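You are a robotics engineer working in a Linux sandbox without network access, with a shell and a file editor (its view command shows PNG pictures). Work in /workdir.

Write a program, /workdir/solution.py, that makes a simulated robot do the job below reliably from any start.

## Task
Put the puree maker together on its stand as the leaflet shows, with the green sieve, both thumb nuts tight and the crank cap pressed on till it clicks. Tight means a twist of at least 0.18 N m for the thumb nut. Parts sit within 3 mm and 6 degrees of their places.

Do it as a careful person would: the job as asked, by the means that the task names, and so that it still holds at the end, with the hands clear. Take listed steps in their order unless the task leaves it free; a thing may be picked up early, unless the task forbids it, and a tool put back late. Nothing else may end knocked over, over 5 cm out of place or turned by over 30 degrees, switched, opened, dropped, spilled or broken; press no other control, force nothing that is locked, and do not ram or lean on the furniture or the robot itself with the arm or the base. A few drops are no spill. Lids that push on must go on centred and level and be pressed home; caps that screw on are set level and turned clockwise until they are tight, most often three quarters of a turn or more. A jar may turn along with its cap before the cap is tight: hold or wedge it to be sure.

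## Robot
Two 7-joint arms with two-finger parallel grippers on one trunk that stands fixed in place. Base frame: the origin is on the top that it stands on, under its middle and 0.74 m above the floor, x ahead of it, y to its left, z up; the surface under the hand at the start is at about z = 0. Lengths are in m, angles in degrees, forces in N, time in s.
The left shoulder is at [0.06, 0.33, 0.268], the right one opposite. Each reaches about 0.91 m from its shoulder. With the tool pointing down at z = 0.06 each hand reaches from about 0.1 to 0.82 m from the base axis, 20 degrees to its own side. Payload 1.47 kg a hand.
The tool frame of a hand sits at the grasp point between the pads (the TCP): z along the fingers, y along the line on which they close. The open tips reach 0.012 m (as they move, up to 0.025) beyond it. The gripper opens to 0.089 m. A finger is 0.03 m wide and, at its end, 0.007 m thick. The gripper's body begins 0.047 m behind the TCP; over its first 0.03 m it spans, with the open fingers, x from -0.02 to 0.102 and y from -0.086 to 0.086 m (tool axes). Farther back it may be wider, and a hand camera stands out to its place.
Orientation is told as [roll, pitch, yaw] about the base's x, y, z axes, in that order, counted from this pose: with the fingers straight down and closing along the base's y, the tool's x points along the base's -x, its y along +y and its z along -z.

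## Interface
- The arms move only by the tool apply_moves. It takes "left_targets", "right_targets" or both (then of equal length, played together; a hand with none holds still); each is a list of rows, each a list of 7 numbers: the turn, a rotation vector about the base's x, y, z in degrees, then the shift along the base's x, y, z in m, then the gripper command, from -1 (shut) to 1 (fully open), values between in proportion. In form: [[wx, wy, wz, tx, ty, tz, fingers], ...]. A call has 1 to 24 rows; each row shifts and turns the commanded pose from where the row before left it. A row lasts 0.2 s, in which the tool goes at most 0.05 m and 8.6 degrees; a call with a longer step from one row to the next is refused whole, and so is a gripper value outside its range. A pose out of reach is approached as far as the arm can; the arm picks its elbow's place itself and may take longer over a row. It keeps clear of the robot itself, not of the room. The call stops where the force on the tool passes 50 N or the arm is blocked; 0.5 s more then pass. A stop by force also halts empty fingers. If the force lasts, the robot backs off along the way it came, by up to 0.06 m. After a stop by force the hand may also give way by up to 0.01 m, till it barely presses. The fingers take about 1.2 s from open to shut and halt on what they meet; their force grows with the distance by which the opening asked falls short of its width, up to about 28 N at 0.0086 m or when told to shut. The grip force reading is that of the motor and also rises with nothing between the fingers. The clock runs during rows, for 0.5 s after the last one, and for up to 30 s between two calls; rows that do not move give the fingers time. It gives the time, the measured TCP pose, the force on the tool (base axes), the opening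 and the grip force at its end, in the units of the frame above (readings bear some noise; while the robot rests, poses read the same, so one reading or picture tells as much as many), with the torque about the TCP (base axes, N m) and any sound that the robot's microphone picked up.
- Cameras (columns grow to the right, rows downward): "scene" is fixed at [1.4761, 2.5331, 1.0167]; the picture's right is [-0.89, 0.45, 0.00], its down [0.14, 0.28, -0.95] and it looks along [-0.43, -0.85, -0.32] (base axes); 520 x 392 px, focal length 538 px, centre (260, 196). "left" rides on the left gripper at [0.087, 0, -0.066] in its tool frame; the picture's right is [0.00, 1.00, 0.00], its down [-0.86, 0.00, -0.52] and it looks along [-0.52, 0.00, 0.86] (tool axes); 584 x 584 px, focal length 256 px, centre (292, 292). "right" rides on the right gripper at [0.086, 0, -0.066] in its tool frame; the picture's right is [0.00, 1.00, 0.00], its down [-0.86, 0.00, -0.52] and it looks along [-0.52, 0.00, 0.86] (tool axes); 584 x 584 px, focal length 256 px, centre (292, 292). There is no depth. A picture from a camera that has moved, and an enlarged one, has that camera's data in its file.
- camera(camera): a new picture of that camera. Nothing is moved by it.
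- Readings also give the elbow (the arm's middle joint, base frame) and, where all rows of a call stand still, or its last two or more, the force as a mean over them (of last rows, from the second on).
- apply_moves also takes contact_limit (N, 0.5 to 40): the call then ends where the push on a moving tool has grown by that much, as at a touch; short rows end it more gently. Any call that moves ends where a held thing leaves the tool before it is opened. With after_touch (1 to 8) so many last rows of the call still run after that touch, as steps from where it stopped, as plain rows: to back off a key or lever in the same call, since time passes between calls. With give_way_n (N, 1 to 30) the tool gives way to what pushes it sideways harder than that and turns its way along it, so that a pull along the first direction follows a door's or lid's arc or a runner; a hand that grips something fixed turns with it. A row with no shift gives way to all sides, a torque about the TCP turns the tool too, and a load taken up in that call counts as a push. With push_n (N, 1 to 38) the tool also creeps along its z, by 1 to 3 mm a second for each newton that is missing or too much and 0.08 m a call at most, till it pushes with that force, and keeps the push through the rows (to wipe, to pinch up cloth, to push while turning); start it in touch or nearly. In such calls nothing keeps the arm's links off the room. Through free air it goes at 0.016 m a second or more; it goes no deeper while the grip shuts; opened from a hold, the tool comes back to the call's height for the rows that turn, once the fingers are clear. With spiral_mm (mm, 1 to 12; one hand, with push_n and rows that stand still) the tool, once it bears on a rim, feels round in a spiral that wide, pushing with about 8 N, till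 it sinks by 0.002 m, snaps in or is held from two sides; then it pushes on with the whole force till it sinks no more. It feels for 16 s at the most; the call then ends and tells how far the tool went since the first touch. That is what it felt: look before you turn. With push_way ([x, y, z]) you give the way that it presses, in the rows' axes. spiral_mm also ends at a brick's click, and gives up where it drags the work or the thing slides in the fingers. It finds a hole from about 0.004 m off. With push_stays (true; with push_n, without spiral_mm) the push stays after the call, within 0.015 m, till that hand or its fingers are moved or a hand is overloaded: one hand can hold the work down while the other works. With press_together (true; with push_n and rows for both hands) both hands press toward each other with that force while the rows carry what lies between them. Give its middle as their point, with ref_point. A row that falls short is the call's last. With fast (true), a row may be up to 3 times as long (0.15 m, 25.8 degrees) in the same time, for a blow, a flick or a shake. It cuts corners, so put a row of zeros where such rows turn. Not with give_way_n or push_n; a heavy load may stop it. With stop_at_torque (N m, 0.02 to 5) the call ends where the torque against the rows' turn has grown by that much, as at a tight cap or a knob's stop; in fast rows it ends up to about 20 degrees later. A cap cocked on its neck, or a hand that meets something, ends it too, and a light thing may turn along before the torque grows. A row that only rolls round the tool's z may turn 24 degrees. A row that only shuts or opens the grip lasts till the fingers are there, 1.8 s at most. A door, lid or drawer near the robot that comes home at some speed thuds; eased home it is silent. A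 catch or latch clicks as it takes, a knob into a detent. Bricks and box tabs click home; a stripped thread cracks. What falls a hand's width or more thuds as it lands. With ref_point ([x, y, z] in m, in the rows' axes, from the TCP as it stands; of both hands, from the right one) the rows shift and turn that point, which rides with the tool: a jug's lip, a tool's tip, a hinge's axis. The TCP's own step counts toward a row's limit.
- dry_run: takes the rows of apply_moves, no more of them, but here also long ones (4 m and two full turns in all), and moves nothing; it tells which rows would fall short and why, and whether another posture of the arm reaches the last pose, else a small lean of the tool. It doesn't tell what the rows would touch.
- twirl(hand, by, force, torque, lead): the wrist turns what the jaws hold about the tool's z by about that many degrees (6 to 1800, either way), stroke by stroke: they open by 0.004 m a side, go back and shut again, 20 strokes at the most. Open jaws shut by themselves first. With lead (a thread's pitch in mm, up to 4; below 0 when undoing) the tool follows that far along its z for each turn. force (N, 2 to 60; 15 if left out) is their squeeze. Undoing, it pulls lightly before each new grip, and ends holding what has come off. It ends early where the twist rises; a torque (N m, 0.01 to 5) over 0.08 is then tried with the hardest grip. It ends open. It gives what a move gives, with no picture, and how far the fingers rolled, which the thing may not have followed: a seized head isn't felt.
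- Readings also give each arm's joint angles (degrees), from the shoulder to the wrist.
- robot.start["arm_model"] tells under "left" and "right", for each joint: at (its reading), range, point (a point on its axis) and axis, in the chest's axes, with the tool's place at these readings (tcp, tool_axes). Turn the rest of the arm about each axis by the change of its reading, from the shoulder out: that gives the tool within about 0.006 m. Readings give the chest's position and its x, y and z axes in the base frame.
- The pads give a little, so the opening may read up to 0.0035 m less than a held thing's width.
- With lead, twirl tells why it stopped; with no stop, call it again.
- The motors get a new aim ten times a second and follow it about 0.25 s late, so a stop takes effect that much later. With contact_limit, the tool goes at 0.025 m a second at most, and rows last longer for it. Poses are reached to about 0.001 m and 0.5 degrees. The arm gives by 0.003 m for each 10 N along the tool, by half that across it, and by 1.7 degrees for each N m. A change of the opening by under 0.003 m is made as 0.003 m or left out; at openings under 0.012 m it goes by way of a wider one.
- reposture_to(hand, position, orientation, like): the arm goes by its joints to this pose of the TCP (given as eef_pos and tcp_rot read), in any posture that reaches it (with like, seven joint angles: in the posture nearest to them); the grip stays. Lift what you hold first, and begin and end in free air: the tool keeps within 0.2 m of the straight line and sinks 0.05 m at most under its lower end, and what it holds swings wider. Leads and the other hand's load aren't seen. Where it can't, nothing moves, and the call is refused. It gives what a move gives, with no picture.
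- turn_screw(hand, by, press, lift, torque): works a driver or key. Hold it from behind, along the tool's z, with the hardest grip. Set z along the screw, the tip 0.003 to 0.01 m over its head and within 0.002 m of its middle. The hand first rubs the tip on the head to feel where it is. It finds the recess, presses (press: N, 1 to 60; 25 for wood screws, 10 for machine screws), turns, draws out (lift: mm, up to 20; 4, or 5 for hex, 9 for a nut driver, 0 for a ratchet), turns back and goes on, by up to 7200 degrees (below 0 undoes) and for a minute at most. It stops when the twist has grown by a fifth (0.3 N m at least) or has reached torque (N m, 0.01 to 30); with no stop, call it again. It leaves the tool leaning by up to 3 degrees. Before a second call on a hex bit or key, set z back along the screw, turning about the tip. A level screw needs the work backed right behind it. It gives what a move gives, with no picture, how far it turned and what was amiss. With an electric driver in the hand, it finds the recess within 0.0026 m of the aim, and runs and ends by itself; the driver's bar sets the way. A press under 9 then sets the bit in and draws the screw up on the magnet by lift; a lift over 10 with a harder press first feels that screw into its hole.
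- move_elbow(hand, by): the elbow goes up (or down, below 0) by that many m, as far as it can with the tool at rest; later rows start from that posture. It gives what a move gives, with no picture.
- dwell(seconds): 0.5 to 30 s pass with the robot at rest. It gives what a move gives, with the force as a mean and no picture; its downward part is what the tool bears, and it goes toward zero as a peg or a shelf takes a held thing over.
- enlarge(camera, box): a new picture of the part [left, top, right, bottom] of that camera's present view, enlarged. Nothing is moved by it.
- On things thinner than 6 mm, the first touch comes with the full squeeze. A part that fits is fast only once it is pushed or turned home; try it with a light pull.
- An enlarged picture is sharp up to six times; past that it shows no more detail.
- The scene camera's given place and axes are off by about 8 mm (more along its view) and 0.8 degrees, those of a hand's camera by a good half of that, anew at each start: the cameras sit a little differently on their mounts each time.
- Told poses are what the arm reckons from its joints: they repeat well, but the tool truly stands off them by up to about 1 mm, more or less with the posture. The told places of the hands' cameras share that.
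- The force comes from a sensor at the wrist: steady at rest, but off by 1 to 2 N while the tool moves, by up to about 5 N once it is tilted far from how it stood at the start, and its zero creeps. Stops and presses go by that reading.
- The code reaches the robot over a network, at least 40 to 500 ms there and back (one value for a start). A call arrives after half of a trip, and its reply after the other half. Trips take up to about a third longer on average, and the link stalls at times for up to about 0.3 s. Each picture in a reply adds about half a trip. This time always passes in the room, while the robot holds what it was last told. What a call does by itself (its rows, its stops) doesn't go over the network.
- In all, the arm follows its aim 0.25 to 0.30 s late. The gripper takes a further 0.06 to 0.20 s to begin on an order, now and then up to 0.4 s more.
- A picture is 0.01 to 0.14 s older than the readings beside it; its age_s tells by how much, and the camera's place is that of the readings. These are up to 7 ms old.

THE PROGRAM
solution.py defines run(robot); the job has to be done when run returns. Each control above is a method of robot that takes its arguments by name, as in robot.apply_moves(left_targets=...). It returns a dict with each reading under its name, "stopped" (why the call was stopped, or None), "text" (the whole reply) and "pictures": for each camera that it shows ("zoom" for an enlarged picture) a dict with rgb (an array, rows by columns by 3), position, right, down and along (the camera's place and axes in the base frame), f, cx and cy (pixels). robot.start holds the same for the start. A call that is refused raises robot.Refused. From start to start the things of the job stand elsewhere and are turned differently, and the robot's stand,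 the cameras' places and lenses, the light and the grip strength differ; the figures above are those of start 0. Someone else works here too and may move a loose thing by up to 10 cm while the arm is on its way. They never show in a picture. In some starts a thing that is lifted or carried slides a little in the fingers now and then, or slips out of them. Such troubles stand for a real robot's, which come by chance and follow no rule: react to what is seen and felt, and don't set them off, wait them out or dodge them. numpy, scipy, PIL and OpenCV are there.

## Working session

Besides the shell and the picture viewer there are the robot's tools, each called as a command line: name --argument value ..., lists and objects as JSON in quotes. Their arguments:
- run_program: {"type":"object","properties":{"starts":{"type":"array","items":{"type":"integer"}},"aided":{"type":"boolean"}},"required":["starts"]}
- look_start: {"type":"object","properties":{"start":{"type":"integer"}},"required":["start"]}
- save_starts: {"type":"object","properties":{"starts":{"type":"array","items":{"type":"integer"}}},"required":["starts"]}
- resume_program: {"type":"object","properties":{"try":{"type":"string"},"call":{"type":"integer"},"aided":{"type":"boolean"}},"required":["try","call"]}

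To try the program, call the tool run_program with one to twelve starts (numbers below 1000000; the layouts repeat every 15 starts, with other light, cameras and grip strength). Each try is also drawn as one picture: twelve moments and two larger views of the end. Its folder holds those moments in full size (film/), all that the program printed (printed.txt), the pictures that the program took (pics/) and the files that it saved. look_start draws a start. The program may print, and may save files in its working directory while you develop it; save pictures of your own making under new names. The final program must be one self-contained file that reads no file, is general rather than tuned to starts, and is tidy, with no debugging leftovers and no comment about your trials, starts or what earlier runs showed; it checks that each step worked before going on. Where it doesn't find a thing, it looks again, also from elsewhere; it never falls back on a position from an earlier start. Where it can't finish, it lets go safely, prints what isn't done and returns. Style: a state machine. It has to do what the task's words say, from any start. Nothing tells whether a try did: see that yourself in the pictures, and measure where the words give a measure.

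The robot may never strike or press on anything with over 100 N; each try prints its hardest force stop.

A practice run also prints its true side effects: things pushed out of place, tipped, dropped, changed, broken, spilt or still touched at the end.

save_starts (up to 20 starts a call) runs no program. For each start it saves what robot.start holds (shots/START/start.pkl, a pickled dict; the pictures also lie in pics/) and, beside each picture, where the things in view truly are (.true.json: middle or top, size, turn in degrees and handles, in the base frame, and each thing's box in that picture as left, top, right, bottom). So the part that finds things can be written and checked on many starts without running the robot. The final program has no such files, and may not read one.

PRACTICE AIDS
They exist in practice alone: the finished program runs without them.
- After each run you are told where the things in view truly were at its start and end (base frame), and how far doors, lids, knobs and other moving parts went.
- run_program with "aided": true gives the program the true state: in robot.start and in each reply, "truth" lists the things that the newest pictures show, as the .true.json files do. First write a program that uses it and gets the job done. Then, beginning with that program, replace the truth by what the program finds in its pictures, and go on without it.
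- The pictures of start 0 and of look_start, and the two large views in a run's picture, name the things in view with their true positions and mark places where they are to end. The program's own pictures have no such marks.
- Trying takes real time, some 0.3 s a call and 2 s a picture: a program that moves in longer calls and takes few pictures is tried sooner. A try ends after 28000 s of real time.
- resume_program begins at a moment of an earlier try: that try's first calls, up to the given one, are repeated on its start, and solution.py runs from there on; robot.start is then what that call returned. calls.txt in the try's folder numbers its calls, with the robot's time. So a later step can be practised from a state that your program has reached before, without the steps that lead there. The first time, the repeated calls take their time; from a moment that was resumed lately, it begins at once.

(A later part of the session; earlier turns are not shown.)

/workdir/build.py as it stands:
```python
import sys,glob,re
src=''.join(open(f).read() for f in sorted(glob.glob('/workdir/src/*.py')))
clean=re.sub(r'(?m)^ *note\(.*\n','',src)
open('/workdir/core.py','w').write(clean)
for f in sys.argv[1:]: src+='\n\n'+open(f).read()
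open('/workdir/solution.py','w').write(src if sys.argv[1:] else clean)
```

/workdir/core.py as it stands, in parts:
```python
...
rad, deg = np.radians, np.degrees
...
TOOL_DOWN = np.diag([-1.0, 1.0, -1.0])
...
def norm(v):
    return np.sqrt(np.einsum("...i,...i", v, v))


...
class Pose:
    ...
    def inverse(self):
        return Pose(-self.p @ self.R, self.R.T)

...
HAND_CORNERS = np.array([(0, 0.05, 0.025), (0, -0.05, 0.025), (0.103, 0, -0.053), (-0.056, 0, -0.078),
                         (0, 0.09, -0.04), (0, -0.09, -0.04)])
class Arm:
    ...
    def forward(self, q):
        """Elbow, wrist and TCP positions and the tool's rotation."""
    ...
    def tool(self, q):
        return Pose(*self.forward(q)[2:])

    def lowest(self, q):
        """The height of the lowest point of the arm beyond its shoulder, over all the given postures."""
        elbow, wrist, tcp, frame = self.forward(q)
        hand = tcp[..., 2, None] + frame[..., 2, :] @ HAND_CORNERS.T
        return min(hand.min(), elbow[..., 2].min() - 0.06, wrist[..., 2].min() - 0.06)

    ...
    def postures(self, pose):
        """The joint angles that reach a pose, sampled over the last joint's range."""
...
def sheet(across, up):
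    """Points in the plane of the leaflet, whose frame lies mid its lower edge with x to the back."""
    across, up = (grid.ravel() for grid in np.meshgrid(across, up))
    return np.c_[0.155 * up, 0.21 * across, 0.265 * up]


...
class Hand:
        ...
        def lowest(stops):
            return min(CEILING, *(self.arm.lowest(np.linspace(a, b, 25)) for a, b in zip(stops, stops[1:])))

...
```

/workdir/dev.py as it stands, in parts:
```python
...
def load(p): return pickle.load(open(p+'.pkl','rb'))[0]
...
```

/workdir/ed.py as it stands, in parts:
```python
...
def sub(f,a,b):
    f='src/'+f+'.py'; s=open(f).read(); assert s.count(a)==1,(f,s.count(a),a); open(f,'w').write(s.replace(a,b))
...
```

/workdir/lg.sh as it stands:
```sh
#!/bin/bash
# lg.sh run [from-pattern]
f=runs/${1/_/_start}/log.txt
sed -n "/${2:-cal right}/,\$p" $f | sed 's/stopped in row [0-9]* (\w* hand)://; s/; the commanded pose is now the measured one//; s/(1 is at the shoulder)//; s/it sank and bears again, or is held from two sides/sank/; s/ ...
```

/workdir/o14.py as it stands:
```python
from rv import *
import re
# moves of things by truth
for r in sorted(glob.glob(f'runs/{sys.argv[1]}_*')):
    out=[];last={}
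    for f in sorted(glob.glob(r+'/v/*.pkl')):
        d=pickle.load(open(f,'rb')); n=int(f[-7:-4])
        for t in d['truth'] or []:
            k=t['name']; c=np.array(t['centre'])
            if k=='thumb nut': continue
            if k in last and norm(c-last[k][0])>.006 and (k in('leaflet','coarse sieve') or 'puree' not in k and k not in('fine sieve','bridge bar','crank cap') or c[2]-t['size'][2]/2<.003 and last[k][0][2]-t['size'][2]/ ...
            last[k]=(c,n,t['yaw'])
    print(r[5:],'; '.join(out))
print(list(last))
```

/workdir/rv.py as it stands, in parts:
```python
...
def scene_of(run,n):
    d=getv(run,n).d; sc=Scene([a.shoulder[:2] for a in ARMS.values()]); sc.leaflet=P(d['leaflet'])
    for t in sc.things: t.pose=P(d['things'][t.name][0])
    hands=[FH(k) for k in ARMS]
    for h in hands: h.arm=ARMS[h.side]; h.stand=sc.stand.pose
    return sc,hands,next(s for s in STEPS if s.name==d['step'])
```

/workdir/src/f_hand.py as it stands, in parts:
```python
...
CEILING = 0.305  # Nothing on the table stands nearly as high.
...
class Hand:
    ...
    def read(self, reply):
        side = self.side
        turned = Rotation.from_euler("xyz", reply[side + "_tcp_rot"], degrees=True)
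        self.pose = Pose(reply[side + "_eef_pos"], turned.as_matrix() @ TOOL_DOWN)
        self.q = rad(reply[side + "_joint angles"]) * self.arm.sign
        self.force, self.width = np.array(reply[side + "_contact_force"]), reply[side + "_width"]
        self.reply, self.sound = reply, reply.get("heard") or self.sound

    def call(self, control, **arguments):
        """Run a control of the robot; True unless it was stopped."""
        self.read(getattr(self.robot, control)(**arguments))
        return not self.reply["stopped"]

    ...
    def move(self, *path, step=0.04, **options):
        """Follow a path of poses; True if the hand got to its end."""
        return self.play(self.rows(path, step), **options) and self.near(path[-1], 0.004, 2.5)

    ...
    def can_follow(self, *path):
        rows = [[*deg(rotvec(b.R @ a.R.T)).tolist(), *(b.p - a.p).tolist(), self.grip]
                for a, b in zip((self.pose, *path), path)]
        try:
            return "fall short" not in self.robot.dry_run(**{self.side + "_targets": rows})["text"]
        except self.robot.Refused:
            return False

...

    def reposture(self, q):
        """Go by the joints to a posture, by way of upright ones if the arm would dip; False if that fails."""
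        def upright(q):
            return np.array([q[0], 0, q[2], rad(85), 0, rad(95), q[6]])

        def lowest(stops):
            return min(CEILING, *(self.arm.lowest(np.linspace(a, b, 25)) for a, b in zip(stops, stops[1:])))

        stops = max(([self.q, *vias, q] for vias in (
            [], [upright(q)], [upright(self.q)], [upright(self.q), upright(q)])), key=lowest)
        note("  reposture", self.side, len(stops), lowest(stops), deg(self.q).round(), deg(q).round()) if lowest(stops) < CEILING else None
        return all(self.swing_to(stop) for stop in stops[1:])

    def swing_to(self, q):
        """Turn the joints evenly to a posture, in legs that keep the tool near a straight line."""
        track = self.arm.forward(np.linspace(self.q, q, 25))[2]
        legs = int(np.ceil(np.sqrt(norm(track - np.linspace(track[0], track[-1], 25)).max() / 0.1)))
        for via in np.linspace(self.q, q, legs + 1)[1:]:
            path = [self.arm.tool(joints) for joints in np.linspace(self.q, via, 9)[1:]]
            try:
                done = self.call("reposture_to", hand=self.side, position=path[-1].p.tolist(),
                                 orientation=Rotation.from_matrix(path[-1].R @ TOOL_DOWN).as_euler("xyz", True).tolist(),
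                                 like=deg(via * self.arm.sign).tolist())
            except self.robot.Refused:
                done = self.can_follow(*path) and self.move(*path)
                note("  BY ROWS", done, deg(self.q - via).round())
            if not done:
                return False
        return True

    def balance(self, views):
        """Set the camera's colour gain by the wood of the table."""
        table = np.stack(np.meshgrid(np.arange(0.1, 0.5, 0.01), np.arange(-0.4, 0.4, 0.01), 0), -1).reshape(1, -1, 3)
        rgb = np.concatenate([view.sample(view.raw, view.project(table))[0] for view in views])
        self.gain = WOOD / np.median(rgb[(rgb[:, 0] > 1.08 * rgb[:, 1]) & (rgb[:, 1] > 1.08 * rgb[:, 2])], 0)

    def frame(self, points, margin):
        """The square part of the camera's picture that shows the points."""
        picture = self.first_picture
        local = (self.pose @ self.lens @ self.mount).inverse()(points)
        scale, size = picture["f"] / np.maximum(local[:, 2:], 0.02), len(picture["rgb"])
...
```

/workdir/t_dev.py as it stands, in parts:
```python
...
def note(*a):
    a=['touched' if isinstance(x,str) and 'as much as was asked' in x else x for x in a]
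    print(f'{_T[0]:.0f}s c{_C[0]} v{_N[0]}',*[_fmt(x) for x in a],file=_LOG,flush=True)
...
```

```bash
cd /workdir && sed -n 195,245p runs/027_start146/log.txt | cut -c1-240; sed -n 590,615p runs/027_start146/calls.txt | cut -c1-260
```

```text
1019s c493 v112   check [-0.05 -0.41 -0.67] [0.06 0.27 20.7] 0.92
1035s c502 v113 CRANK right cost 0.47  0 [69 13 7 140 -3 27 -130] [66 24 -1 95 0 60 -100] ()
1038s c506 v114   hover [-0.19 0.25] -0.11 0.88
1043s c509 v115   down [0.13 -0.03] 0.19 0.72
1046s c512 v116   held 0.0248 0.72 [-0.18 1.5 0.18] [-0.05 -0.73 -1.5] 2
1049s c514 v116    * apply_moves  {'heard': 'thud'}
1050s c515 v116 DROPPED crank 0.39 at [0.10 -0.02 0.17]
1050s c515 v116   carried False 0.03 [-13 -17 20 19 -3 -1 -17]
1050s c515 v116   LOST [0.22 0.14 0.20] 0.0449
1053s c519 v117   TRUTH (([0.19 -0.05 0.0360], 85))
1053s c519 v117   search 0 [0.11 0.09 0.00]
1066s c525 v118   TRUTH (([0.19 -0.05 0.0360], 85))
1086s c535 v120   askew 1.3 0.41 [0.14 0.10 0.03] 84.2
1086s c535 v120   EXAMINE 3 0 None
1104s c537 v120 CRANK right cost 6.5 FALLEN 84.2 84.2 lean 0.00 0.02 [0.30 -0.02 0.06] [86 9 -9 137 3 34 -30] [65 4 -15 144 2 32 -120]
1112s c542 v120   TURN 0.0116
1132s c556 v121   search 0 [0.29 -0.07 0.00]
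1144s c561 v122   TRUTH (([0.17 0.16 0.0360], 85))
1156s c568 v124   askew 1.6 0.50 [0.30 -0.03 0.03] 84.7
1156s c568 v124   EXAMINE 3 0 None
1183s c573 v124 CRANK left cost 6.1 FALLEN 84.7 84.7 lean 0.00 0.03 [0.30 -0.02 0.06] [-55 8 0 138 0 34 5] [-54 8 -1 138 0 34 -10]
1192s c578 v124   TURN 0.0258
1210s c592 v125   search 0 [0.29 -0.00 0.00]
1214s c594 v126   TRUTH (([0.17 0.16 0.0360], 85))
1221s c598 v128   askew 1.9 0.63 [0.30 -0.04 0.03] 84.0
1221s c598 v128   EXAMINE 3 0 None
1237s c601 v128   reposture right 3 0.28 [-80.0 -0.00 -10.0 85.0 -0.00 95.0 0.00] [-104.0 83.0 130.0 156.0 -11.0 50.0 -45.0]
1244s c604 v128    * reposture_to stopped (right hand): the force on the tool passed its limit at 62 N (the readings are from after the stop); the commanded pose is now the m {}
1249s c608 v128   reposture right 3 0.28 [-87.0 -0.00 -3.0 85.0 0.00 95.0 0.00] [-104.0 83.0 130.0 156.0 -11.0 50.0 -45.0]
1256s c611 v128    * reposture_to stopped (right hand): the force on the tool passed its limit at 80 N (the readings are from after the stop); the commanded pose is now the m {}
1256s c611 v128   shun pick
1258s c613 v128   reposture right 3 0.28 [-38.0 19.0 68.0 83.0 -1.00 101.0 -42.0] [-104.0 83.0 130.0 156.0 -11.0 50.0 135.0]
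1266s c616 v128 CRANK right cost 20.6 FALLEN 84.0 0.00 lean 60.0 0.0245 [0.30 -0.0400 0.00] [-68 64 71 169 -9 -7 90] [2 22 40 131 2 50 -140]
1275s c621 v128   TURN 0.0248
1280s c625 v128   reposture right 3 0.30 [-131.0 48.0 161.0 153.0 49.0 49.0 96.0] [-10.0 -3.0 47.0 90.0 17.0 110.0 -140.0]
1282s c627 v128 REFUSED reposture_to it found no way there; nothing moved
1290s c630 v128   BY ROWS True [-83.0 6.0 87.0 1.00 -3.0 -1.00 4.0]
1302s c639 v129   search 0 [0.30 -0.04 -0.0000]
1315s c644 v130   TRUTH (([0.19 0.14 0.0200], 0))
1333s c652 v132   askew 1.7 0.51 [0.27 -0.04 0.02] 2.4
1333s c652 v132   EXAMINE 3 0.91 (0, 0, [0.30 -0.04 0.00], 178.6)
1351s c658 v133 CRANK left cost 0.48  0 [-57 16 1 135 0 29 -55] [-32 -34 3 158 2 56 -15] ()
1354s c662 v134   hover [1.4 0.13] 0.05 0.92
1360s c665 v135   down [0.30 0.13] 0.50 0.77
1362s c668 v136   held 0.0248 0.81 [-0.30 -0.36 0.54] [0.05 -0.62 -0.44] 2
1367s c670 v136   carried True 0.0300 [-9 -4 8 -7 5 11 -5]
1367s c671 v137   held 0.0248 0.84 [-0.16 -0.01 0.20] [0.05 -0.16 -0.05] 2
1370s c673 v137   touch [0.15 -0.06 -0.32] [-0.60 0.80 0.60]
1373s c676 v138   check [-1.00 0.24 -0.95] [0.02 1.3 0.38] 0.90
1389s c685 v139 CRANK CAP right cost 1.1  0 [82 -15 -5 173 -4 22 110] [66 24 -1 94 0 62 110] ()
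1392s c689 v140   hover [0.01 0.32] 0.00 1.00
590 1214.3 s enlarge
591 1217.0 s reposture_to
592 1217.1 s enlarge
593 1221.1 s reposture_to
594 1221.2 s enlarge
595 1229.9 s reposture_to
596 1233.0 s reposture_to
597 1237.1 s reposture_to
598 1239.3 s reposture_to
599 1242.3 s reposture_to
600 1243.7 s reposture_to
601 1243.8 s dry_run
602 1245.0 s apply_moves
603 1247.4 s reposture_to
604 1249.0 s reposture_to
605 1251.1 s reposture_to
606 1254.7 s reposture_to
607 1256.1 s reposture_to
608 1256.4 s dry_run
609 1257.7 s apply_moves
610 1261.9 s reposture_to
611 1264.3 s reposture_to
612 1265.5 s apply_moves
613 1265.6 s dry_run
614 1268.5 s apply_moves
615 1272.3 s apply_moves
```

```bash
cd /workdir && export OMP_NUM_THREADS=1; python3 build.py t_dev.py >/dev/null; python3 o14.py 027 | cut -c1-250; cat off.py; ls runs/027_start146; cat rv.py
```

```text
027_start142 cap v66-67 [ -2. -14.] -9
027_start143 bowl v16-17 [ 28. -42.] 0
027_start144 paddle v75-76 [-3.  2.] -1; paddle v76-77 [-19.  24.] -84; paddle v81-82 [21. 70.] 312
027_start145 bowl v23-24 [-71.  42.] 3
027_start146 leaflet v128-129 [ 5. -5.] 1
027_start147 hopper v29-30 [-30.  65.] -1
027_start148 
027_start149 
027_start150 
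027_start151 cap v74-75 [17. 75.] 119
027_start152 paddle v51-52 [-100.  -55.] -19; paddle v68-69 [47. 19.] 9; paddle v72-73 [219. 233.] -180; cap v92-93 [105. -26.] -4
027_start153 
['puree bowl', 'puree hopper', 'fine sieve', 'puree paddle', 'bridge bar', 'puree crank', 'crank cap', 'leaflet', 'coarse sieve', 'stoneware crock']
# offline helpers on top of core
import pickle,json,glob,time
from core import *
from dev import hcat,vcat,save
np.set_printoptions(precision=4,suppress=True,linewidth=170)
_st=pickle.load(open('shots/0/start.pkl','rb')); ARMS={k:Arm(_st['arm_model'][k],_st['chest position']) for k in('left','right')}
class FH:
    def __init__(s,side): s.side=side; s.mount=Pose(); s.gain=np.ones(3,np.float32); s.q=None; s.shunned=[]; s.lens=Pose((.087,0,-.066)); s.arm=ARMS[side]
def mkview(pic,rd,h):
    h.pose=Pose(rd[h.side+'_eef_pos'],Rotation.from_euler('xyz',rd[h.side+'_tcp_rot'],degrees=True).as_matrix()@TOOL_DOWN); h.width=rd[h.side+'_width']
    h.q=rad(rd[h.side+'_joint angles'])
    limbs=np.concatenate([ARMS[k].limbs(rad(rd[k+'_joint angles'])*ARMS[k].sign) for k in ARMS]); v=View(pic,h,limbs); v.rgb=pic['rgb']; return v
def truth(s):
    T={}
    for f in glob.glob(f'shots/{s%15}/pics/000_*.true.json'):
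        for t in json.load(open(f))['things']: T[(t['name'],tuple(t['centre']))]=t
    return list(T.values())
def draw(view,shape,pose,reach=0.0007,im=None):
    im=view.rgb.copy() if im is None else im
    m=view.open_part(); loc=view.camera.inverse()@pose
    for c in cv2.findContours((m<.5).astype(np.uint8),cv2.RETR_LIST,cv2.CHAIN_APPROX_SIMPLE)[0]: cv2.polylines(im,[c],True,(0,255,255),1)
    pts,at,n,ok=view.edges(shape,loc,reach,m); px=view.pixels(loc(pts)); r=abs(((px-at)*n).sum(1))
    for p,a,o,e in zip(px,at,ok,r):
        cv2.circle(im,tuple(np.round(p*4).astype(int)),6,(0,0,255) if o and e<1.5+.0001*view.f/loc.p[2] else (255,0,255),-1,cv2.LINE_AA,2)
    return im
calls.txt
film
film.png
log.txt
pics
printed.txt
solution.py
v
from off import *
import sys
SH={t.name:t.shape for t in Scene([(0,0)]).things}
def P(x): return None if x is None else Pose(*x)
def rundir(r): return 'runs/'+r.replace('_','_start') if '_' in r else sorted(glob.glob(f'runs/{r}*'))[-1]
def getv(run,n):
    d=pickle.load(open(f'{rundir(run)}/v/{n:03d}.pkl','rb')); h=FH(d['side']); h.mount=P(d['mount']); h.gain=d['gain']; h.pose=P(d['tool']); h.width=d['width']; h.stand=P(d['stand'])
    pic=dict(d['pic']); pic['rgb']=cv2.imread(f'{rundir(run)}/v/{n:03d}.png')[...,::-1].copy(); v=View(pic,h,d['limbs']); v.rgb=pic['rgb']; v.d=d; return v
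def label(im,t): im=np.ascontiguousarray(im); cv2.putText(im,t,(4,18),0,.6,(255,0,255),2); return im
def sheet_(ims,cols=4,size=470,out='tmp/a.png'):
    ims=[cv2.resize(i,(size,size),interpolation=cv2.INTER_AREA) for i in ims]; save(out,vcat([hcat(ims[i:i+cols]) for i in range(0,len(ims),cols)]))
if __name__=='__main__':
    ims=[]
    for n in map(int,sys.argv[2:]):
        v=getv(sys.argv[1],abs(n)); im=v.rgb; d=v.d
        if n>0 and d['step']:
            pose=v.tool@P(d['held']) if d['held'] is not None and d['fn'][0] in('measure_held',) and v.width<.03 else P(d['things'][d['step']][0])
            if d['fn'][1]=='release': pose=P(d['goal'])
            if pose: im=draw(v,SH[d['step']],pose)
        ims.append(label(im,f"{abs(n)} {d['fn'][0][:7]} {d['fn'][1]}"))
    sheet_(ims,min(4,len(ims)),470 if len(ims)>3 else 584)
def scene_of(run,n):
    d=getv(run,n).d; sc=Scene([a.shoulder[:2] for a in ARMS.values()]); sc.leaflet=P(d['leaflet'])
    for t in sc.things: t.pose=P(d['things'][t.name][0])
    hands=[FH(k) for k in ARMS]
    for h in hands: h.arm=ARMS[h.side]; h.stand=sc.stand.pose
    return sc,hands,next(s for s in STEPS if s.name==d['step'])
```

```bash
cd /workdir && export OMP_NUM_THREADS=1; cat > o50.py <<'E'
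from rv import *
sc,hands,step=scene_of('027_146',128)
L=sc.leaflet; print(L.p,deg(L.yaw)); print(L(sheet([-1,1],[0,1])))
arm=ARMS['right']
def show(q):
    q=rad(q); e,w,t,f=arm.forward(q); print(deg(q).round(),'elbow',e,'wrist',w,'tcp',t,'z',f[:,2],'low',round(arm.lowest(q[None]),3),'leaf tcp',L.inverse()(t))
a=np.array([-104,0,130,85,0,95,-45.]); b=np.array([-104,83,130,156,-11,50,-45.])
for s in np.linspace(0,1,6): show(a+s*(b-a))
show([-38,19,68,83,-1,101,-42])
print(arm.low*57.3,arm.high*57.3)
E
python3 o50.py; python3 - <<'E'
import pickle
d=pickle.load(open('/workdir/runs/027_start146/v/128.pkl','rb'))
for t in d['truth']:
    if 'leaf' in t['name']: print(t)
E
cat runs/027_start146/printed.txt | tail
```

```text
[0.5304 0.0687 0.    ] -37.203211369774735
[[ 0.4034 -0.0986  0.    ]
 [ 0.6574  0.236   0.    ]
 [ 0.5269 -0.1923  0.265 ]
 [ 0.7809  0.1422  0.265 ]]
[-104.    0.  130.   85.    0.   95.  -45.] elbow [ 0.1071 -0.3069  0.5611] wrist [ 0.4077 -0.1603  0.6681] tcp [ 0.4759 -0.127   0.4214] z [-0. -0. -1.] low 0.396 leaf tcp [ 0.0749 -0.1888  0.4214]
[-104.   17.  130.   99.   -2.   86.  -45.] elbow [ 0.0865 -0.3895  0.5586] wrist [ 0.3978 -0.251   0.6437] tcp [ 0.4668 -0.167   0.4095] z [ 0.0051  0.2053 -0.9787] low 0.382 leaf tcp [ 0.0919 -0.2262  0.4095]
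[-104.   33.  130.  113.   -4.   77.  -45.] elbow [ 0.067  -0.4679  0.5318] wrist [ 0.377  -0.3173  0.5989] tcp [ 0.4454 -0.1845  0.3883] z [ 0.0083  0.4027 -0.9153] low 0.36 leaf tcp [ 0.0853 -0.253   0.3883]
[-104.   50.  130.  128.   -7.   68.  -45.] elbow [ 0.0501 -0.5357  0.483 ] wrist [ 0.3462 -0.357   0.5442] tcp [ 0.4116 -0.1795  0.3685] z [ 0.0071  0.5849 -0.8111] low 0.342 leaf tcp [ 0.0555 -0.2696  0.3685]
[-104.   66.  130.  142.   -9.   59.  -45.] elbow [ 0.0373 -0.5871  0.4164] wrist [ 0.306  -0.3728  0.4884] tcp [ 0.3651 -0.1577  0.3583] z [-0.0018  0.7439 -0.6683] low 0.337 leaf tcp [ 0.0053 -0.2803  0.3583]
[-104.   83.  130.  156.  -11.   50.  -45.] elbow [ 0.0296 -0.6179  0.3373] wrist [ 0.2573 -0.3698  0.4371] tcp [ 0.3057 -0.1277  0.3617] z [-0.022   0.8706 -0.4915] low 0.277 leaf tcp [-0.0603 -0.2923  0.3617]
[-38.  19.  68.  83.  -1. 101. -42.] elbow [ 0.1797 -0.3617  0.5388] wrist [ 0.4911 -0.2161  0.6106] tcp [ 0.4783 -0.1394  0.3644] z [-0.3073  0.1499 -0.9397] low 0.324 leaf tcp [ 0.0844 -0.1973  0.3644]
[-175.0129 -116.0085 -175.0129   -3.0002 -175.0129  -95.007  -175.0129] [175.0129 118.0087 175.0129 181.0133 175.0129 178.0131 175.0129]
{'name': 'leaflet', 'centre': [0.609, 0.007, 0.133], 'size': [0.42, 0.193, 0.265], 'yaw': -127.0, 'tilt': 0, 'foot_top_z': [0.0, 0.265]}
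The bowl slipped out of the fingers.
The hopper slipped out of the fingers.
The bridge bar slipped out of the fingers.
The second thumb nut slipped out of the fingers.
The crank slipped out of the fingers.
The crank cap slipped out of the fingers.
The puree maker is assembled.
```

```bash
cd /workdir && export OMP_NUM_THREADS=1; cat >> o50.py <<'E'
print()
for a in ([-30,0,56,85,0,95,-45.],[-10,0,36,85,0,95,-45.],[-60,0,86,85,0,95,-45.]):
    a=np.array(a)
    for s in np.linspace(0,1,6): show(a+s*(b-a))
    print()
E
python3 o50.py | tail -22; grep -h "  reposture" runs/02[4-7]*/log.txt | cut -c1-200 | awk '{print $6,$7}' | sort | uniq -c; grep -l "passed its limit" runs/0*/log.txt; grep -h "passed its limit" runs/02*/log.txt | cut -c1-150
```

```text
[-30.   0.  56.  85.   0.  95. -45.] elbow [ 0.1071 -0.3069  0.5611] wrist [ 0.4077 -0.1603  0.6681] tcp [ 0.4759 -0.127   0.4214] z [-0. -0. -1.] low 0.396 leaf tcp [ 0.0749 -0.1888  0.4214]
[-45.  17.  71.  99.  -2.  86. -45.] elbow [ 0.166  -0.3654  0.544 ] wrist [ 0.482  -0.2127  0.5318] tcp [ 0.4819 -0.1461  0.2824] z [-0.2665  0.1264 -0.9555] low 0.244 leaf tcp [ 0.0912 -0.2004  0.2824]
[-60.  33.  86. 113.  -4.  77. -45.] elbow [ 0.188  -0.4447  0.5111] wrist [ 0.478  -0.259   0.4423] tcp [ 0.4403 -0.1376  0.2176] z [-0.4053  0.326  -0.8541] low 0.173 leaf tcp [ 0.0529 -0.2188  0.2176]
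[-74.  50. 100. 128.  -7.  68. -45.] elbow [ 0.1682 -0.5257  0.4645] wrist [ 0.4297 -0.2971  0.4131] tcp [ 0.3918 -0.1181  0.231 ] z [-0.403   0.5451 -0.7352] low 0.188 leaf tcp [ 0.0025 -0.2326  0.231 ]
[-89.  66. 115. 142.  -9.  59. -45.] elbow [ 0.1111 -0.5888  0.4059] wrist [ 0.3543 -0.3361  0.4237] tcp [ 0.3487 -0.1134  0.2933] z [-0.2687  0.7406 -0.6159] low 0.262 leaf tcp [-0.0346 -0.2549  0.2933]
[-104.   83.  130.  156.  -11.   50.  -45.] elbow [ 0.0296 -0.6179  0.3373] wrist [ 0.2573 -0.3698  0.4371] tcp [ 0.3057 -0.1277  0.3617] z [-0.022   0.8706 -0.4915] low 0.277 leaf tcp [-0.0603 -0.2923  0.3617]

[-10.   0.  36.  85.   0.  95. -45.] elbow [ 0.1071 -0.3069  0.5611] wrist [ 0.4077 -0.1603  0.6681] tcp [ 0.4759 -0.127   0.4214] z [-0. -0. -1.] low 0.396 leaf tcp [ 0.0749 -0.1888  0.4214]
[-29.  17.  55.  99.  -2.  86. -45.] elbow [ 0.1794 -0.3466  0.5403] wrist [ 0.4924 -0.1919  0.5033] tcp [ 0.4797 -0.1413  0.2505] z [-0.3129  0.0624 -0.9477] low 0.211 leaf tcp [ 0.0866 -0.1979  0.2505]
[-48.  33.  74. 113.  -4.  77. -45.] elbow [ 0.2137 -0.4236  0.5052] wrist [ 0.4891 -0.2343  0.3975] tcp [ 0.4267 -0.1299  0.1697] z [-0.493   0.2534 -0.8323] low 0.122 leaf tcp [ 0.0375 -0.2209  0.1697]
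[-66.  50.  92. 128.  -7.  68. -45.] elbow [ 0.197  -0.5127  0.4589] wrist [ 0.4402 -0.274   0.3738] tcp [ 0.3752 -0.1041  0.1906] z [-0.5013  0.4969 -0.7083] low 0.144 leaf tcp [-0.0191 -0.2315  0.1906]
[-85.  66. 111. 142.  -9.  59. -45.] elbow [ 0.1305 -0.5858  0.4028] wrist [ 0.3636 -0.3232  0.4046] tcp [ 0.3404 -0.1014  0.2744] z [-0.3382  0.726  -0.5988] low 0.241 leaf tcp [-0.0485 -0.2504  0.2744]
[-104.   83.  130.  156.  -11.   50.  -45.] elbow [ 0.0296 -0.6179  0.3373] wrist [ 0.2573 -0.3698  0.4371] tcp [ 0.3057 -0.1277  0.3617] z [-0.022   0.8706 -0.4915] low 0.277 leaf tcp [-0.0603 -0.2923  0.3617]

[-60.   0.  86.  85.   0.  95. -45.] elbow [ 0.1071 -0.3069  0.5611] wrist [ 0.4077 -0.1603  0.6681] tcp [ 0.4759 -0.127   0.4214] z [-0. -0. -1.] low 0.396 leaf tcp [ 0.0749 -0.1888  0.4214]
[-69.  17.  95.  99.  -2.  86. -45.] elbow [ 0.1375 -0.3851  0.5502] wrist [ 0.4551 -0.2384  0.5793] tcp [ 0.4809 -0.1559  0.336 ] z [-0.1681  0.1927 -0.9667] low 0.301 leaf tcp [ 0.0964 -0.2089  0.336 ]
[-78.  33. 104. 113.  -4.  77. -45.] elbow [ 0.142  -0.4656  0.5201] wrist [ 0.4474 -0.2925  0.5102] tcp [ 0.4517 -0.1563  0.2909] z [-0.2478  0.3971 -0.8837] low 0.252 leaf tcp [ 0.0734 -0.2267  0.2909]
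[-86.  50. 112. 128.  -7.  68. -45.] elbow [ 0.1216 -0.5373  0.4725] wrist [ 0.4036 -0.3281  0.47  ] tcp [ 0.4077 -0.143   0.29  ] z [-0.242   0.5891 -0.771 ] low 0.254 leaf tcp [ 0.0303 -0.2428  0.29  ]
[-95.  66. 121. 142.  -9.  59. -45.] elbow [ 0.0813 -0.5905  0.4104] wrist [ 0.3371 -0.3534  0.4512] tcp [ 0.358  -0.1316  0.3207] z [-0.1616  0.7518 -0.6394] low 0.293 leaf tcp [-0.0162 -0.2638  0.3207]
[-104.   83.  130.  156.  -11.   50.  -45.] elbow [ 0.0296 -0.6179  0.3373] wrist [ 0.2573 -0.3698  0.4371] tcp [ 0.3057 -0.1277  0.3617] z [-0.022   0.8706 -0.4915] low 0.277 leaf tcp [-0.0603 -0.2923  0.3617]

      3 3 0.28
      1 3 0.30
runs/015_start2/log.txt
runs/027_start146/log.txt
1244s c604 v128    * reposture_to stopped (right hand): the force on the tool passed its limit at 62 N (the readings are from after the stop); the com
1256s c611 v128    * reposture_to stopped (right hand): the force on the tool passed its limit at 80 N (the readings are from after the stop); the com
```

```bash
cd /workdir && export OMP_NUM_THREADS=1; cat ed.py; python3 - <<'E'
from ed import *
sub('b_kin','''        """The height of the lowest point of the arm beyond its shoulder, over all the given postures."""
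        elbow, wrist, tcp, frame = self.forward(q)
        hand = tcp[..., 2, None] + frame[..., 2, :] @ HAND_CORNERS.T
        return min(hand.min(), elbow[..., 2].min() - 0.06, wrist[..., 2].min() - 0.06)''','''        """The height of the lowest point of wrist and hand, over all the given postures."""
        _, wrist, tcp, frame = self.forward(q)
        hand = tcp[..., 2, None] + frame[..., 2, :] @ HAND_CORNERS.T
        return min(hand.min(), wrist[..., 2].min() - 0.06)''')
s=open('src/f_hand.py').read()
a=s.index('    def reposture(self, q):'); b=s.index('    def balance(')
s=s[:a]+'''    def reposture(self, q):
        """Go by the joints to a posture, by way of upright ones if the hand would dip; False if that fails.

        The arm may not take a posture exactly as asked, so the way is chosen anew at every stop.
        """
        def upright(q):
            return np.array([q[0], 0, q[2], rad(85), 0, rad(95), q[6]])

        def lowest(vias):
            stops = [self.q, *vias, q]
            return min(level, *(self.arm.lowest(np.linspace(a, b, 25)) for a, b in zip(stops, stops[1:])))

        level = min(CEILING, self.arm.lowest(np.array([self.q, q])))
        for _ in range(5):
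            vias = max([], [upright(q)], [upright(self.q)], [upright(self.q), upright(q)], key=lowest)
            note("  reposture", self.side, len(vias), lowest(vias), deg(self.q).round(), deg(q).round()) if lowest(vias) < CEILING or _ > 2 else None
            if lowest(vias) < level - 0.015 or not self.swing_to([*vias, q][0]):
                return False
            if not vias:
                return True
        return False

    def swing_to(self, q):
        """Turn the joints evenly to a posture, in legs that keep the tool near a straight line."""
        track = self.arm.forward(np.linspace(self.q, q, 25))[2]
        legs = int(np.ceil(np.sqrt(norm(track - np.linspace(track[0], track[-1], 25)).max() / 0.1)))
        for via in np.linspace(self.q, q, legs + 1)[1:]:
            path = [self.arm.tool(joints) for joints in np.linspace(self.q, via, 9)[1:]]
            angles = Rotation.from_matrix(path[-1].R @ TOOL_DOWN).as_euler("xyz", degrees=True)
            try:
                done = self.call("reposture_to", hand=self.side, position=path[-1].p.tolist(),
                                 orientation=angles.tolist(), like=deg(via * self.arm.sign).tolist())
            except self.robot.Refused:
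                done = self.can_follow(*path) and self.move(*path)
                note("  BY ROWS", done, deg(self.q - via).round())
            if not done:
                return False
        return True

'''+s[b:]
open('src/f_hand.py','w').write(s)
E
for s in 143 150 144 148; do echo == $s; grep -n "DROPPED" runs/027_start$s/log.txt | cut -c1-120; done; ./lg.sh 027_143 "DROPPED paddle" 170
```

```text
import re
def sub(f,a,b):
    f='src/'+f+'.py'; s=open(f).read(); assert s.count(a)==1,(f,s.count(a),a); open(f,'w').write(s.replace(a,b))
def body(name,new,f='h_job'):
    f='src/'+f+'.py'; s=open(f).read()
    m=re.search(r'(?ms)^    def %s\(self.*?(?=^\n(    def|    @|    #|\n(def|class|#|@) ?)|\Z)'%name,s); open(f,'w').write(s[:m.start()]+new.lstrip('\n')+s[m.end():])
def func(f,name,new):
    f='src/'+f+'.py'; s=open(f).read()
    m=re.search(r'(?ms)^def %s\(.*?(?=^\n\n\S|\Z)'%name,s); open(f,'w').write(s[:m.start()]+new.lstrip('\n')+s[m.end():])
== 143
35:237s c116 v24 DROPPED bowl 0.78 at [-0.00 -0.00 0.05]
80:522s c257 v56 DROPPED paddle 0.80 at [0.01 0.01 0.15]
== 150
35:251s c143 v38 DROPPED hopper 1 at [0.00 -0.00 0.17]
73:491s c263 v67 DROPPED paddle 0.80 at [-0.01 0.01 0.15]
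== 144
31:223s c128 v33 DROPPED hopper 0.45 at [-0.12 0.07 0.17]
60:347s c206 v54 DROPPED paddle 0.80 at [0.01 0.02 0.15]
== 148
14:147s c75 v20 DROPPED bowl low at [-0.00 -0.00 0.03]
54:304s c178 v47 DROPPED paddle 0.87 at [0.00 -0.00 0.15]
522s c257 v56 DROPPED paddle 0.80 at [0.01 0.01 0.15]
522s c257 v56   carried False 0.0500 [-11 -8 9 -5 1 12 -4]
522s c257 v56   LOST [0.19 0.0931 0.21] 0.0317
526s c261 v57   TRUTH (([-0.01 -0.00 0.10], 98))
557s c274 v61   askew 1.1 0.41 [0.22 0.10 0.15] 39.2
557s c274 v61   search 4 None
589s c278 v63   askew 1.2 0.47 [0.21 0.09 0.14] 37.8
589s c278 v63   search 2 [0.20 0.09 0.12]
605s c280 v64   TRUTH (([-0.01 -0.00 0.10], 98))
628s c289 v66   askew 0.94 0.24 [0.22 0.09 0.15] 43.0
628s c289 v66   EXAMINE 3 0.17 (111, 20, [0.26 0.13 0.05], -115.6)
667s c303 v71   askew 0.83 0.33 [0.18 0.16 0.13] 3.5
667s c303 v71   search 4 None
696s c307 v73   askew 0.73 0.33 [0.38 0.04 0.03] 93.5
696s c307 v73   search 2 None
716s c311 v75   askew 1.1 0.44 [0.18 0.16 0.14] 11.6
716s c311 v75   search 2 None
737s c315 v77   askew 0.96 0.45 [0.50 -0.30 0.03] 28.9
737s c315 v77   search 2 None
755s c319 v79   askew 1.0 0.51 [0.08 -0.21 0.05] 51.2
755s c319 v79   search 2 None
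774s c324 v81   askew 0.86 0.50 [0.28 0.52 0.04] 20.6
774s c324 v81   search 2 None
792s c328 v83   askew 0.83 0.50 [0.25 0.51 0.03] 17.3
792s c328 v83   search 2 None
816s c334 v85   askew 0.61 0.28 [0.48 -0.30 0.04] 52.5
816s c334 v85   search 2 None
834s c338 v87   askew 0.60 0.28 [0.16 -0.31 0.23] 30.3
834s c338 v87   search 2 None
844s c339 v87 end
```

```bash
cd /workdir && export OMP_NUM_THREADS=1; python3 build.py t_dev.py > /dev/null; ./lg.sh 027_144 "DROPPED paddle" 170 | head -70;  python3 rv.py 027_143 -57 -64 -65 -66
```

```text
347s c206 v54 DROPPED paddle 0.80 at [0.01 0.02 0.15]
347s c206 v54   carried False 0.0300 [-18 -6 13 -11 8 16 -3]
347s c206 v54   LOST [0.31 0.18 0.21] 0.0315
350s c210 v55   TRUTH (([0.16 0.25 0.0210], 111))
367s c218 v59   askew 0.82 0.38 [0.29 0.18 0.12] 24.5
367s c218 v59   search 4 None
395s c222 v61   askew 0.90 0.41 [0.28 0.13 0.11] 36.9
395s c222 v61   search 2 None
414s c226 v63   askew 0.83 0.33 [0.38 0.13 0.03] 9.4
414s c226 v63   search 2 None
431s c230 v65   askew 0.76 0.37 [0.32 0.28 0.11] 137.1
431s c230 v65   search 2 None
449s c234 v67   askew 0.79 0.37 [0.35 0.29 0.04] 49.9
449s c234 v67   search 2 None
467s c239 v69   askew 1.7 0.77 [0.35 -0.10 0.03] 112.7
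467s c239 v69   search 2 [0.33 -0.11 0.04]
477s c241 v70   TRUTH (([0.16 0.25 0.0210], 111))
494s c248 v72   askew 1.2 0.37 [0.35 -0.10 0.02] 112.9
494s c248 v72   EXAMINE 3 0.63 (111, 20, [0.33 -0.11 0.03], 34.0)
494s c248 v72   ROOM bridge bar 0.02
520s c254 v73 BRIDGE BAR left cost 7.6 aside 0 [-51 21 2 128 -2 32 75] [-63 18 -1 132 1 30 115] ()
524s c258 v74   hover [-0.04 -0.08] 0.04 0.92
529s c261 v75   down [0.79 0.95] -0.07 0.51
532s c264 v76   held 0.0160 0.70 [-0.34 0.34 0.58] [0.03 -0.84 0.47] 32
538s c266 v76   carried True 0.0900 [61 12 -62 -3 38 13 -28]
538s c267 v77   held 0.0160 0.95 [0.22 -0.10 -0.47] [-0.03 0.18 -0.06] 2
541s c269 v77   touch [-0.47 -0.06 0.90] [-0.60 0.20 -0.20]
552s c277 v79   TRUTH (([0.16 0.21 0.0190], 114))
568s c284 v81   askew 1.3 0.45 [0.34 -0.08 0.03] 114.2
568s c284 v81   EXAMINE 3 0.41 (111, 20, [0.34 -0.11 0.03], 113.5)
582s c286 v81 PADDLE right cost 8.0 FALLEN 114.2 114.2 lean 15.0 0.02 [0.34 -0.03 0.04] [68 13 -19 138 -13 39 -45] [51 26 -3 116 0 53 -5]
592s c291 v81   TURN 0.0115
640s c317 v86   askew 0.81 0.39 [0.29 0.18 0.12] 26.6
640s c317 v86   search 4 None
667s c321 v88   askew 0.93 0.40 [0.36 0.00 0.04] 14.9
667s c321 v88   search 2 None
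683s c325 v90   askew 1.6 0.72 [0.36 -0.01 0.03] 115.4
683s c325 v90   search 2 [0.34 -0.03 0.04]
695s c327 v91   TRUTH (([0.10 0.18 0.0190], 114))
713s c335 v93   askew 1.4 0.42 [0.36 -0.01 0.03] 113.6
713s c335 v93   EXAMINE 3 0.41 (111, 20, [0.34 -0.04 0.03], 71.4)
736s c340 v93 PADDLE left cost 6.1 FALLEN 113.6 113.6 lean 0.00 0.02 [0.34 -0.03 0.04] [-48 17 2 134 -1 30 -90] [-43 17 -3 134 1 30 -80]
745s c345 v93   TURN 0.0115
766s c359 v94   search 0 [0.33 -0.02 0.03]
769s c361 v95   TRUTH (([0.10 0.18 0.0190], 114))
786s c369 v97   askew 1.1 0.32 [0.35 -0.01 0.03] 114.2
786s c369 v97   EXAMINE 3 0.42 (111, 20, [0.33 -0.02 0.03], 57.4)
817s c381 v102   askew 0.83 0.40 [0.29 0.18 0.12] 25.7
817s c381 v102   search 4 None
842s c385 v104   askew 0.89 0.44 [0.17 -0.07 0.04] 41.5
842s c385 v104   search 2 None
859s c389 v106   askew 0.79 0.29 [0.35 0.13 0.04] 75.1
859s c389 v106   search 2 None
877s c393 v108   askew 0.86 0.54 [0.27 -0.07 0.05] 51.0
877s c393 v108   search 2 None
893s c397 v110   askew 0.86 0.36 [0.34 0.12 0.04] 23.2
893s c397 v110   search 2 None
916s c403 v112   askew 0.70 0.37 [0.30 -0.36 0.11] 19.8
916s c403 v112   search 2 None
940s c409 v114   askew 0.74 0.33 [0.36 0.27 0.06] 80.1
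940s c409 v114   search 2 None
963s c415 v116   askew 0.70 0.32 [0.32 -0.39 0.03] 4.3
963s c415 v116   search 2 None
983s c420 v118   askew 0.76 0.33 [0.38 0.29 0.04] 42.8
983s c420 v118   search 2 None
994s c422 v118 end
```

View /workdir/tmp/a.png

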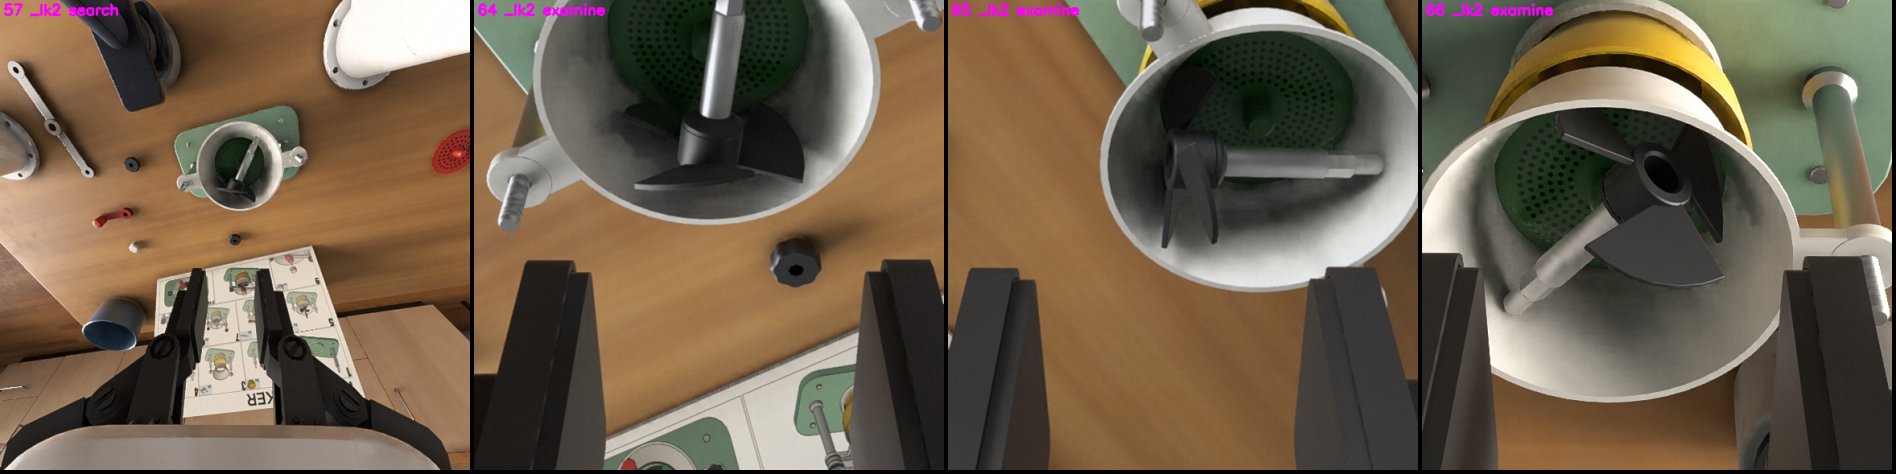

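```bash
cd /workdir && export OMP_NUM_THREADS=1; cat o32.py; python3 o32.py | cut -c1-170; grep -h "slipped" runs/023*/printed.txt
```

```text
from rv import *
import re
np.set_printoptions(precision=3)
NM={'bowl':'puree bowl','hopper':'puree hopper','green sieve':'fine sieve','paddle':'puree paddle','bridge bar':'bridge bar','crank':'puree crank','crank cap':'crank cap'}
runs=0
for f in sorted(glob.glob('runs/0*/log.txt')):
    run=f.split('/')[1].replace('_start','_'); sol=open(f.replace('log.txt','solution.py')).read()
    if int(run[:3])<11 or '_slip' in sol or 'DROP' in sol or 'TRACK' in sol or 'FORCED' in sol: continue
    runs+=1; L=open(f).read().split('\n')
    for i,l in enumerate(L):
        if ' LOST ' in l:
            n=int(l.split()[2][1:]); d=pickle.load(open(f'{rundir(run)}/v/{n:03d}.pkl','rb')); p=np.array([float(a) for a in re.findall(r'-?\d+\.?\d*',l.split('LOST')[1])][:3]); S=P(d['stand'])
            name=NM.get(d['step'],'thumb nut'); before=P(d['things'][d['step']][0]); land=None
            for k in range(n+1,n+6):
                try: T=[t for t in pickle.load(open(f'{rundir(run)}/v/{k:03d}.pkl','rb'))['truth'] or [] if t['name']==name]
                except FileNotFoundError: break
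                if T: land=min(T,key=lambda t:norm(np.array(t['centre'][:2])-p[:2])); break
            print(f"{run:8s}{d['step']:17s} from start {norm((p-before.p)[:2]):.2f} to goal {norm((p-P(d['goal']).p)[:2]):.2f} z {p[2]:.2f}", land and f"landed {S.inverse()(land['centre'])} moved {norm(np.array(land['centre'][:2])-p[:2]):.2f} tilt {land.get('tilt')}")
print(runs)
012_21  first thumb nut   from start 0.04 to goal 0.09 z 0.20 landed [-0.194  0.004  0.009] moved 0.02 tilt 0
012_26  hopper            from start 0.06 to goal 0.24 z 0.21 landed [-0.231  0.141  0.025] moved 0.09 tilt 0
012_29  first thumb nut   from start 0.07 to goal 0.08 z 0.21 landed [-0.167  0.018  0.009] moved 0.02 tilt 180
012_29  first thumb nut   from start 0.08 to goal 0.01 z 0.16 landed [-0.012  0.104  0.009] moved 0.12 tilt 0
013_1   bridge bar        from start 0.03 to goal 0.28 z 0.06 landed [ 0.298 -0.074  0.008] moved 0.03 tilt 0
017_0   first thumb nut   from start 0.20 to goal 0.01 z 0.17 landed [-0.084  0.196  0.009] moved 0.19 tilt 180
017_0   second thumb nut  from start 0.16 to goal 0.01 z 0.17 landed [0.085 0.    0.172] moved 0.01 tilt 0
017_0   crank cap         from start 0.19 to goal 0.01 z 0.19 landed [-0.001  0.029  0.083] moved 0.02 tilt 180
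017_12  first thumb nut   from start 0.28 to goal 0.00 z 0.17 landed [0.093 0.083 0.009] moved 0.20 tilt 180
017_12  second thumb nut  from start 0.14 to goal 0.00 z 0.17 landed [ 0.147 -0.025  0.009] moved 0.06 tilt 180
017_12  crank cap         from start 0.40 to goal 0.00 z 0.19 landed [-0.005  0.03   0.085] moved 0.03 tilt 88
017_9   first thumb nut   from start 0.28 to goal 0.01 z 0.17 landed [-0.099 -0.121  0.009] moved 0.12 tilt 180
017_9   second thumb nut  from start 0.10 to goal 0.01 z 0.17 landed [-0.086 -0.001  0.134] moved 0.16 tilt 0
017_9   crank cap         from start 0.21 to goal 0.00 z 0.19 landed [-0.006  0.025  0.087] moved 0.02 tilt 105
020_41  first thumb nut   from start 0.22 to goal 0.09 z 0.14 landed [ 0.154 -0.     0.009] moved 0.02 tilt 0
020_41  first thumb nut   from start 0.13 to goal 0.22 z 0.18 landed [0.107 0.094 0.013] moved 0.08 tilt 90
020_44  bridge bar        from start 0.13 to goal 0.17 z 0.12 landed [0.222 0.06  0.008] moved 0.06 tilt 0
020_44  crank cap         from start 0.15 to goal 0.00 z 0.06 landed [0.203 0.008 0.01 ] moved 0.03 tilt 0
020_48  crank             from start 0.15 to goal 0.19 z 0.10 landed [0.186 0.08  0.02 ] moved 0.02 tilt 0
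021_54  hopper            from start 0.20 to goal 0.06 z 0.13 landed [0.001 0.    0.137] moved 0.06 tilt 1
024_116 crank             from start 0.08 to goal 0.12 z 0.20 landed [ 0.073 -0.065  0.02 ] moved 0.06 tilt 92
024_118 green sieve       from start 0.31 to goal 0.01 z 0.20 landed [-0.     0.001  0.106] moved 0.01 tilt 0
024_119 hopper            from start 0.07 to goal 0.25 z 0.09 landed [-0.23   0.131  0.025] moved 0.07 tilt 0
024_119 crank             from start 0.11 to goal 0.12 z 0.20 landed [ 0.15  -0.064  0.012] moved 0.08 tilt 87
70
The paddle slipped out of the fingers.
The bridge bar slipped out of the fingers.
The bridge bar slipped out of the fingers.
The crank slipped out of the fingers.
The crank cap slipped out of the fingers.
```

```bash
cd /workdir && ./lg.sh 027_148 "DROPPED paddle" 150 | grep -v "askew 0\|search . None" | head -50; echo; ./lg.sh 027_149 "DROPPED" 150 | grep -v "search . None" | head -40
```

```text
304s c178 v47 DROPPED paddle 0.87 at [0.00 -0.00 0.15]
304s c178 v47   carried True 0.03 [-4 -7 3 -9 2 16 -3]
304s c178 v47   LOST [0.23 0.10 0.21] 0.0316
313s c182 v47    * apply_moves  the held thing left the tool {}
313s c182 v47   RETAKE [0.75 -0.34 -2.7] 0.00
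318s c187 v48   TRUTH (([-0.01 -0.00 0.10], 96))
331s c195 v52   askew 1.2 0.53 [0.24 0.10 0.11] 98.1
331s c195 v52   search 4 [0.26 0.09 0.11]
351s c197 v53   TRUTH (([-0.01 -0.00 0.10], 96))
357s c201 v55   askew 1.3 0.46 [0.24 0.10 0.11] 95.6
357s c201 v55   EXAMINE 3 0 None
380s c206 v55 PADDLE right cost 14.8 FALLEN 95.6 95.6 lean 0.00 0.02 [0.38 -0.02 0.04] [70 11 0 126 0 43 85] [45 21 3 127 -2 32 130]
389s c211 v55   TURN 0.0133
412s c224 v56   search 0 [0.39 -0.02 0.03]
424s c229 v57   TRUTH (([0.08 0.15 0.0200], 110))
430s c233 v59   EXAMINE 3 0.33 (111, 20, [0.39 -0.02 0.03], 118.2)
522s c254 v70   askew 1.0 0.47 [0.23 0.12 0.13] 32.6
637s c282 v80 end

183s c95 v25 DROPPED bowl 1 at [0.00 -0.00 0.17]
183s c95 v25   carried True 0.03 [24 -17 -23 -13 -6 30 7]
183s c95 v25   LOST [0.34 0.16 0.23] 0.0269
190s c99 v25   RETAKE [-0.06 -0.20 -0.21] 0.00
195s c104 v26   TRUTH (([0.07 0.19 0.0300], 175))
195s c104 v26   search 0 [0.39 0.03 0.00]
198s c106 v27   TRUTH (([0.07 0.19 0.0300], 175))
206s c110 v29   askew 1.3 0.49 [0.39 0.01 0.03] 176.7
206s c110 v29   EXAMINE 3 0 None
206s c110 v29   ROOM crank 0.05
221s c113 v30 CRANK left cost 5.4 aside 0 [-37 6 -9 150 2 24 15] [18 8 -11 147 3 25 5] (MOVED bowl)
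224s c115 v31 CRANK left cost 7.8 aside 0 [-51 5 5 150 -1 24 20] [7 16 2 134 -1 29 10] (MOVED bowl)
226s c117 v32 CRANK left cost 5.6 aside 0 [-52 5 5 150 -1 24 20] [7 16 2 134 -1 29 10] (MOVED bowl)
229s c119 v33 CRANK left cost 5.6 aside 0 [-51 5 4 150 -1 24 20] [7 16 2 134 -1 29 10] (MOVED bowl)
232s c121 v34 CRANK left cost 7.8 aside 0 [-51 5 4 150 -1 24 20] [7 16 2 134 -1 29 10] (MOVED bowl)
235s c123 v35 CRANK left cost 5.6 aside 0 [-51 5 5 150 -1 24 20] [7 16 2 134 -1 29 10] (MOVED bowl)
238s c125 v36 CRANK left cost 5.6 aside 0 [-51 5 4 150 -1 24 20] [7 16 2 134 -1 29 10] (MOVED bowl)
241s c127 v37 CRANK left cost 7.8 aside 0 [-51 5 5 150 -1 24 20] [7 16 2 134 -1 29 10] (MOVED bowl)
243s c129 v38 CRANK left cost 5.6 aside 0 [-50 5 3 150 -1 24 20] [7 16 2 134 -1 29 10] (MOVED bowl)
246s c131 v39 CRANK left cost 5.6 aside 0 [-51 6 4 150 -1 24 20] [7 16 2 134 -1 29 10] (MOVED bowl)
249s c133 v40 CRANK left cost 7.8 aside 0 [-51 6 5 150 -1 24 20] [7 16 2 134 -1 29 10] (MOVED bowl)
252s c135 v41 CRANK left cost 5.6 aside 0 [-50 5 4 150 -1 24 20] [7 16 2 134 -1 29 10] (MOVED bowl)
255s c137 v42 CRANK left cost 5.6 aside 0 [-52 5 5 150 -1 24 20] [7 16 2 134 -1 29 10] (MOVED bowl)
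258s c139 v43 CRANK left cost 7.8 aside 0 [-51 6 4 150 -1 24 20] [7 16 2 134 -1 29 10] (MOVED bowl)
260s c141 v44 CRANK left cost 5.6 aside 0 [-52 5 5 150 -1 24 20] [7 16 2 134 -1 29 10] (MOVED bowl)
263s c143 v45 CRANK left cost 5.6 aside 0 [-50 6 4 150 -1 24 20] [7 16 2 134 -1 29 10] (MOVED bowl)
266s c145 v46 CRANK left cost 6.7 aside 0 [-52 5 5 150 -1 24 20] [7 16 2 134 -1 29 10] ()
270s c149 v47   hover [-0.36 0.73] 0.55 0.87
275s c152 v48   down [-0.21 0.06] 0.00 0.77
278s c155 v49   held 0.0248 0.79 [-0.53 -0.01 0.45] [-0.05 -0.58 0.53] 2
286s c158 v49   carried True 0.0900 [-29 -2 28 -1 -12 6 9]
286s c159 v50   held 0.0248 0.83 [-0.29 -0.02 0.28] [0.01 -0.09 0.02] 2
290s c161 v50   touch [-0.08 -0.75 -0.61] [-0.60 0.30 0.70]
299s c168 v52   TRUTH (([0.07 0.20 0.0260], 180))
313s c175 v54   askew 0.62 0.13 [0.39 -0.00 0.04] 34.7
313s c175 v54   EXAMINE 3 0.40 (0, 0, [0.38 0.01 0.00], 0.00)
349s c188 v59   askew 0.47 0.21 [0.18 0.10 0.05] 69.4
376s c192 v61   askew 1.2 0.57 [0.55 0.26 0.04] 163.3
376s c192 v61   search 2 [0.55 0.25 0.06]
386s c194 v62   TRUTH (([0.07 0.20 0.0260], 180))
```

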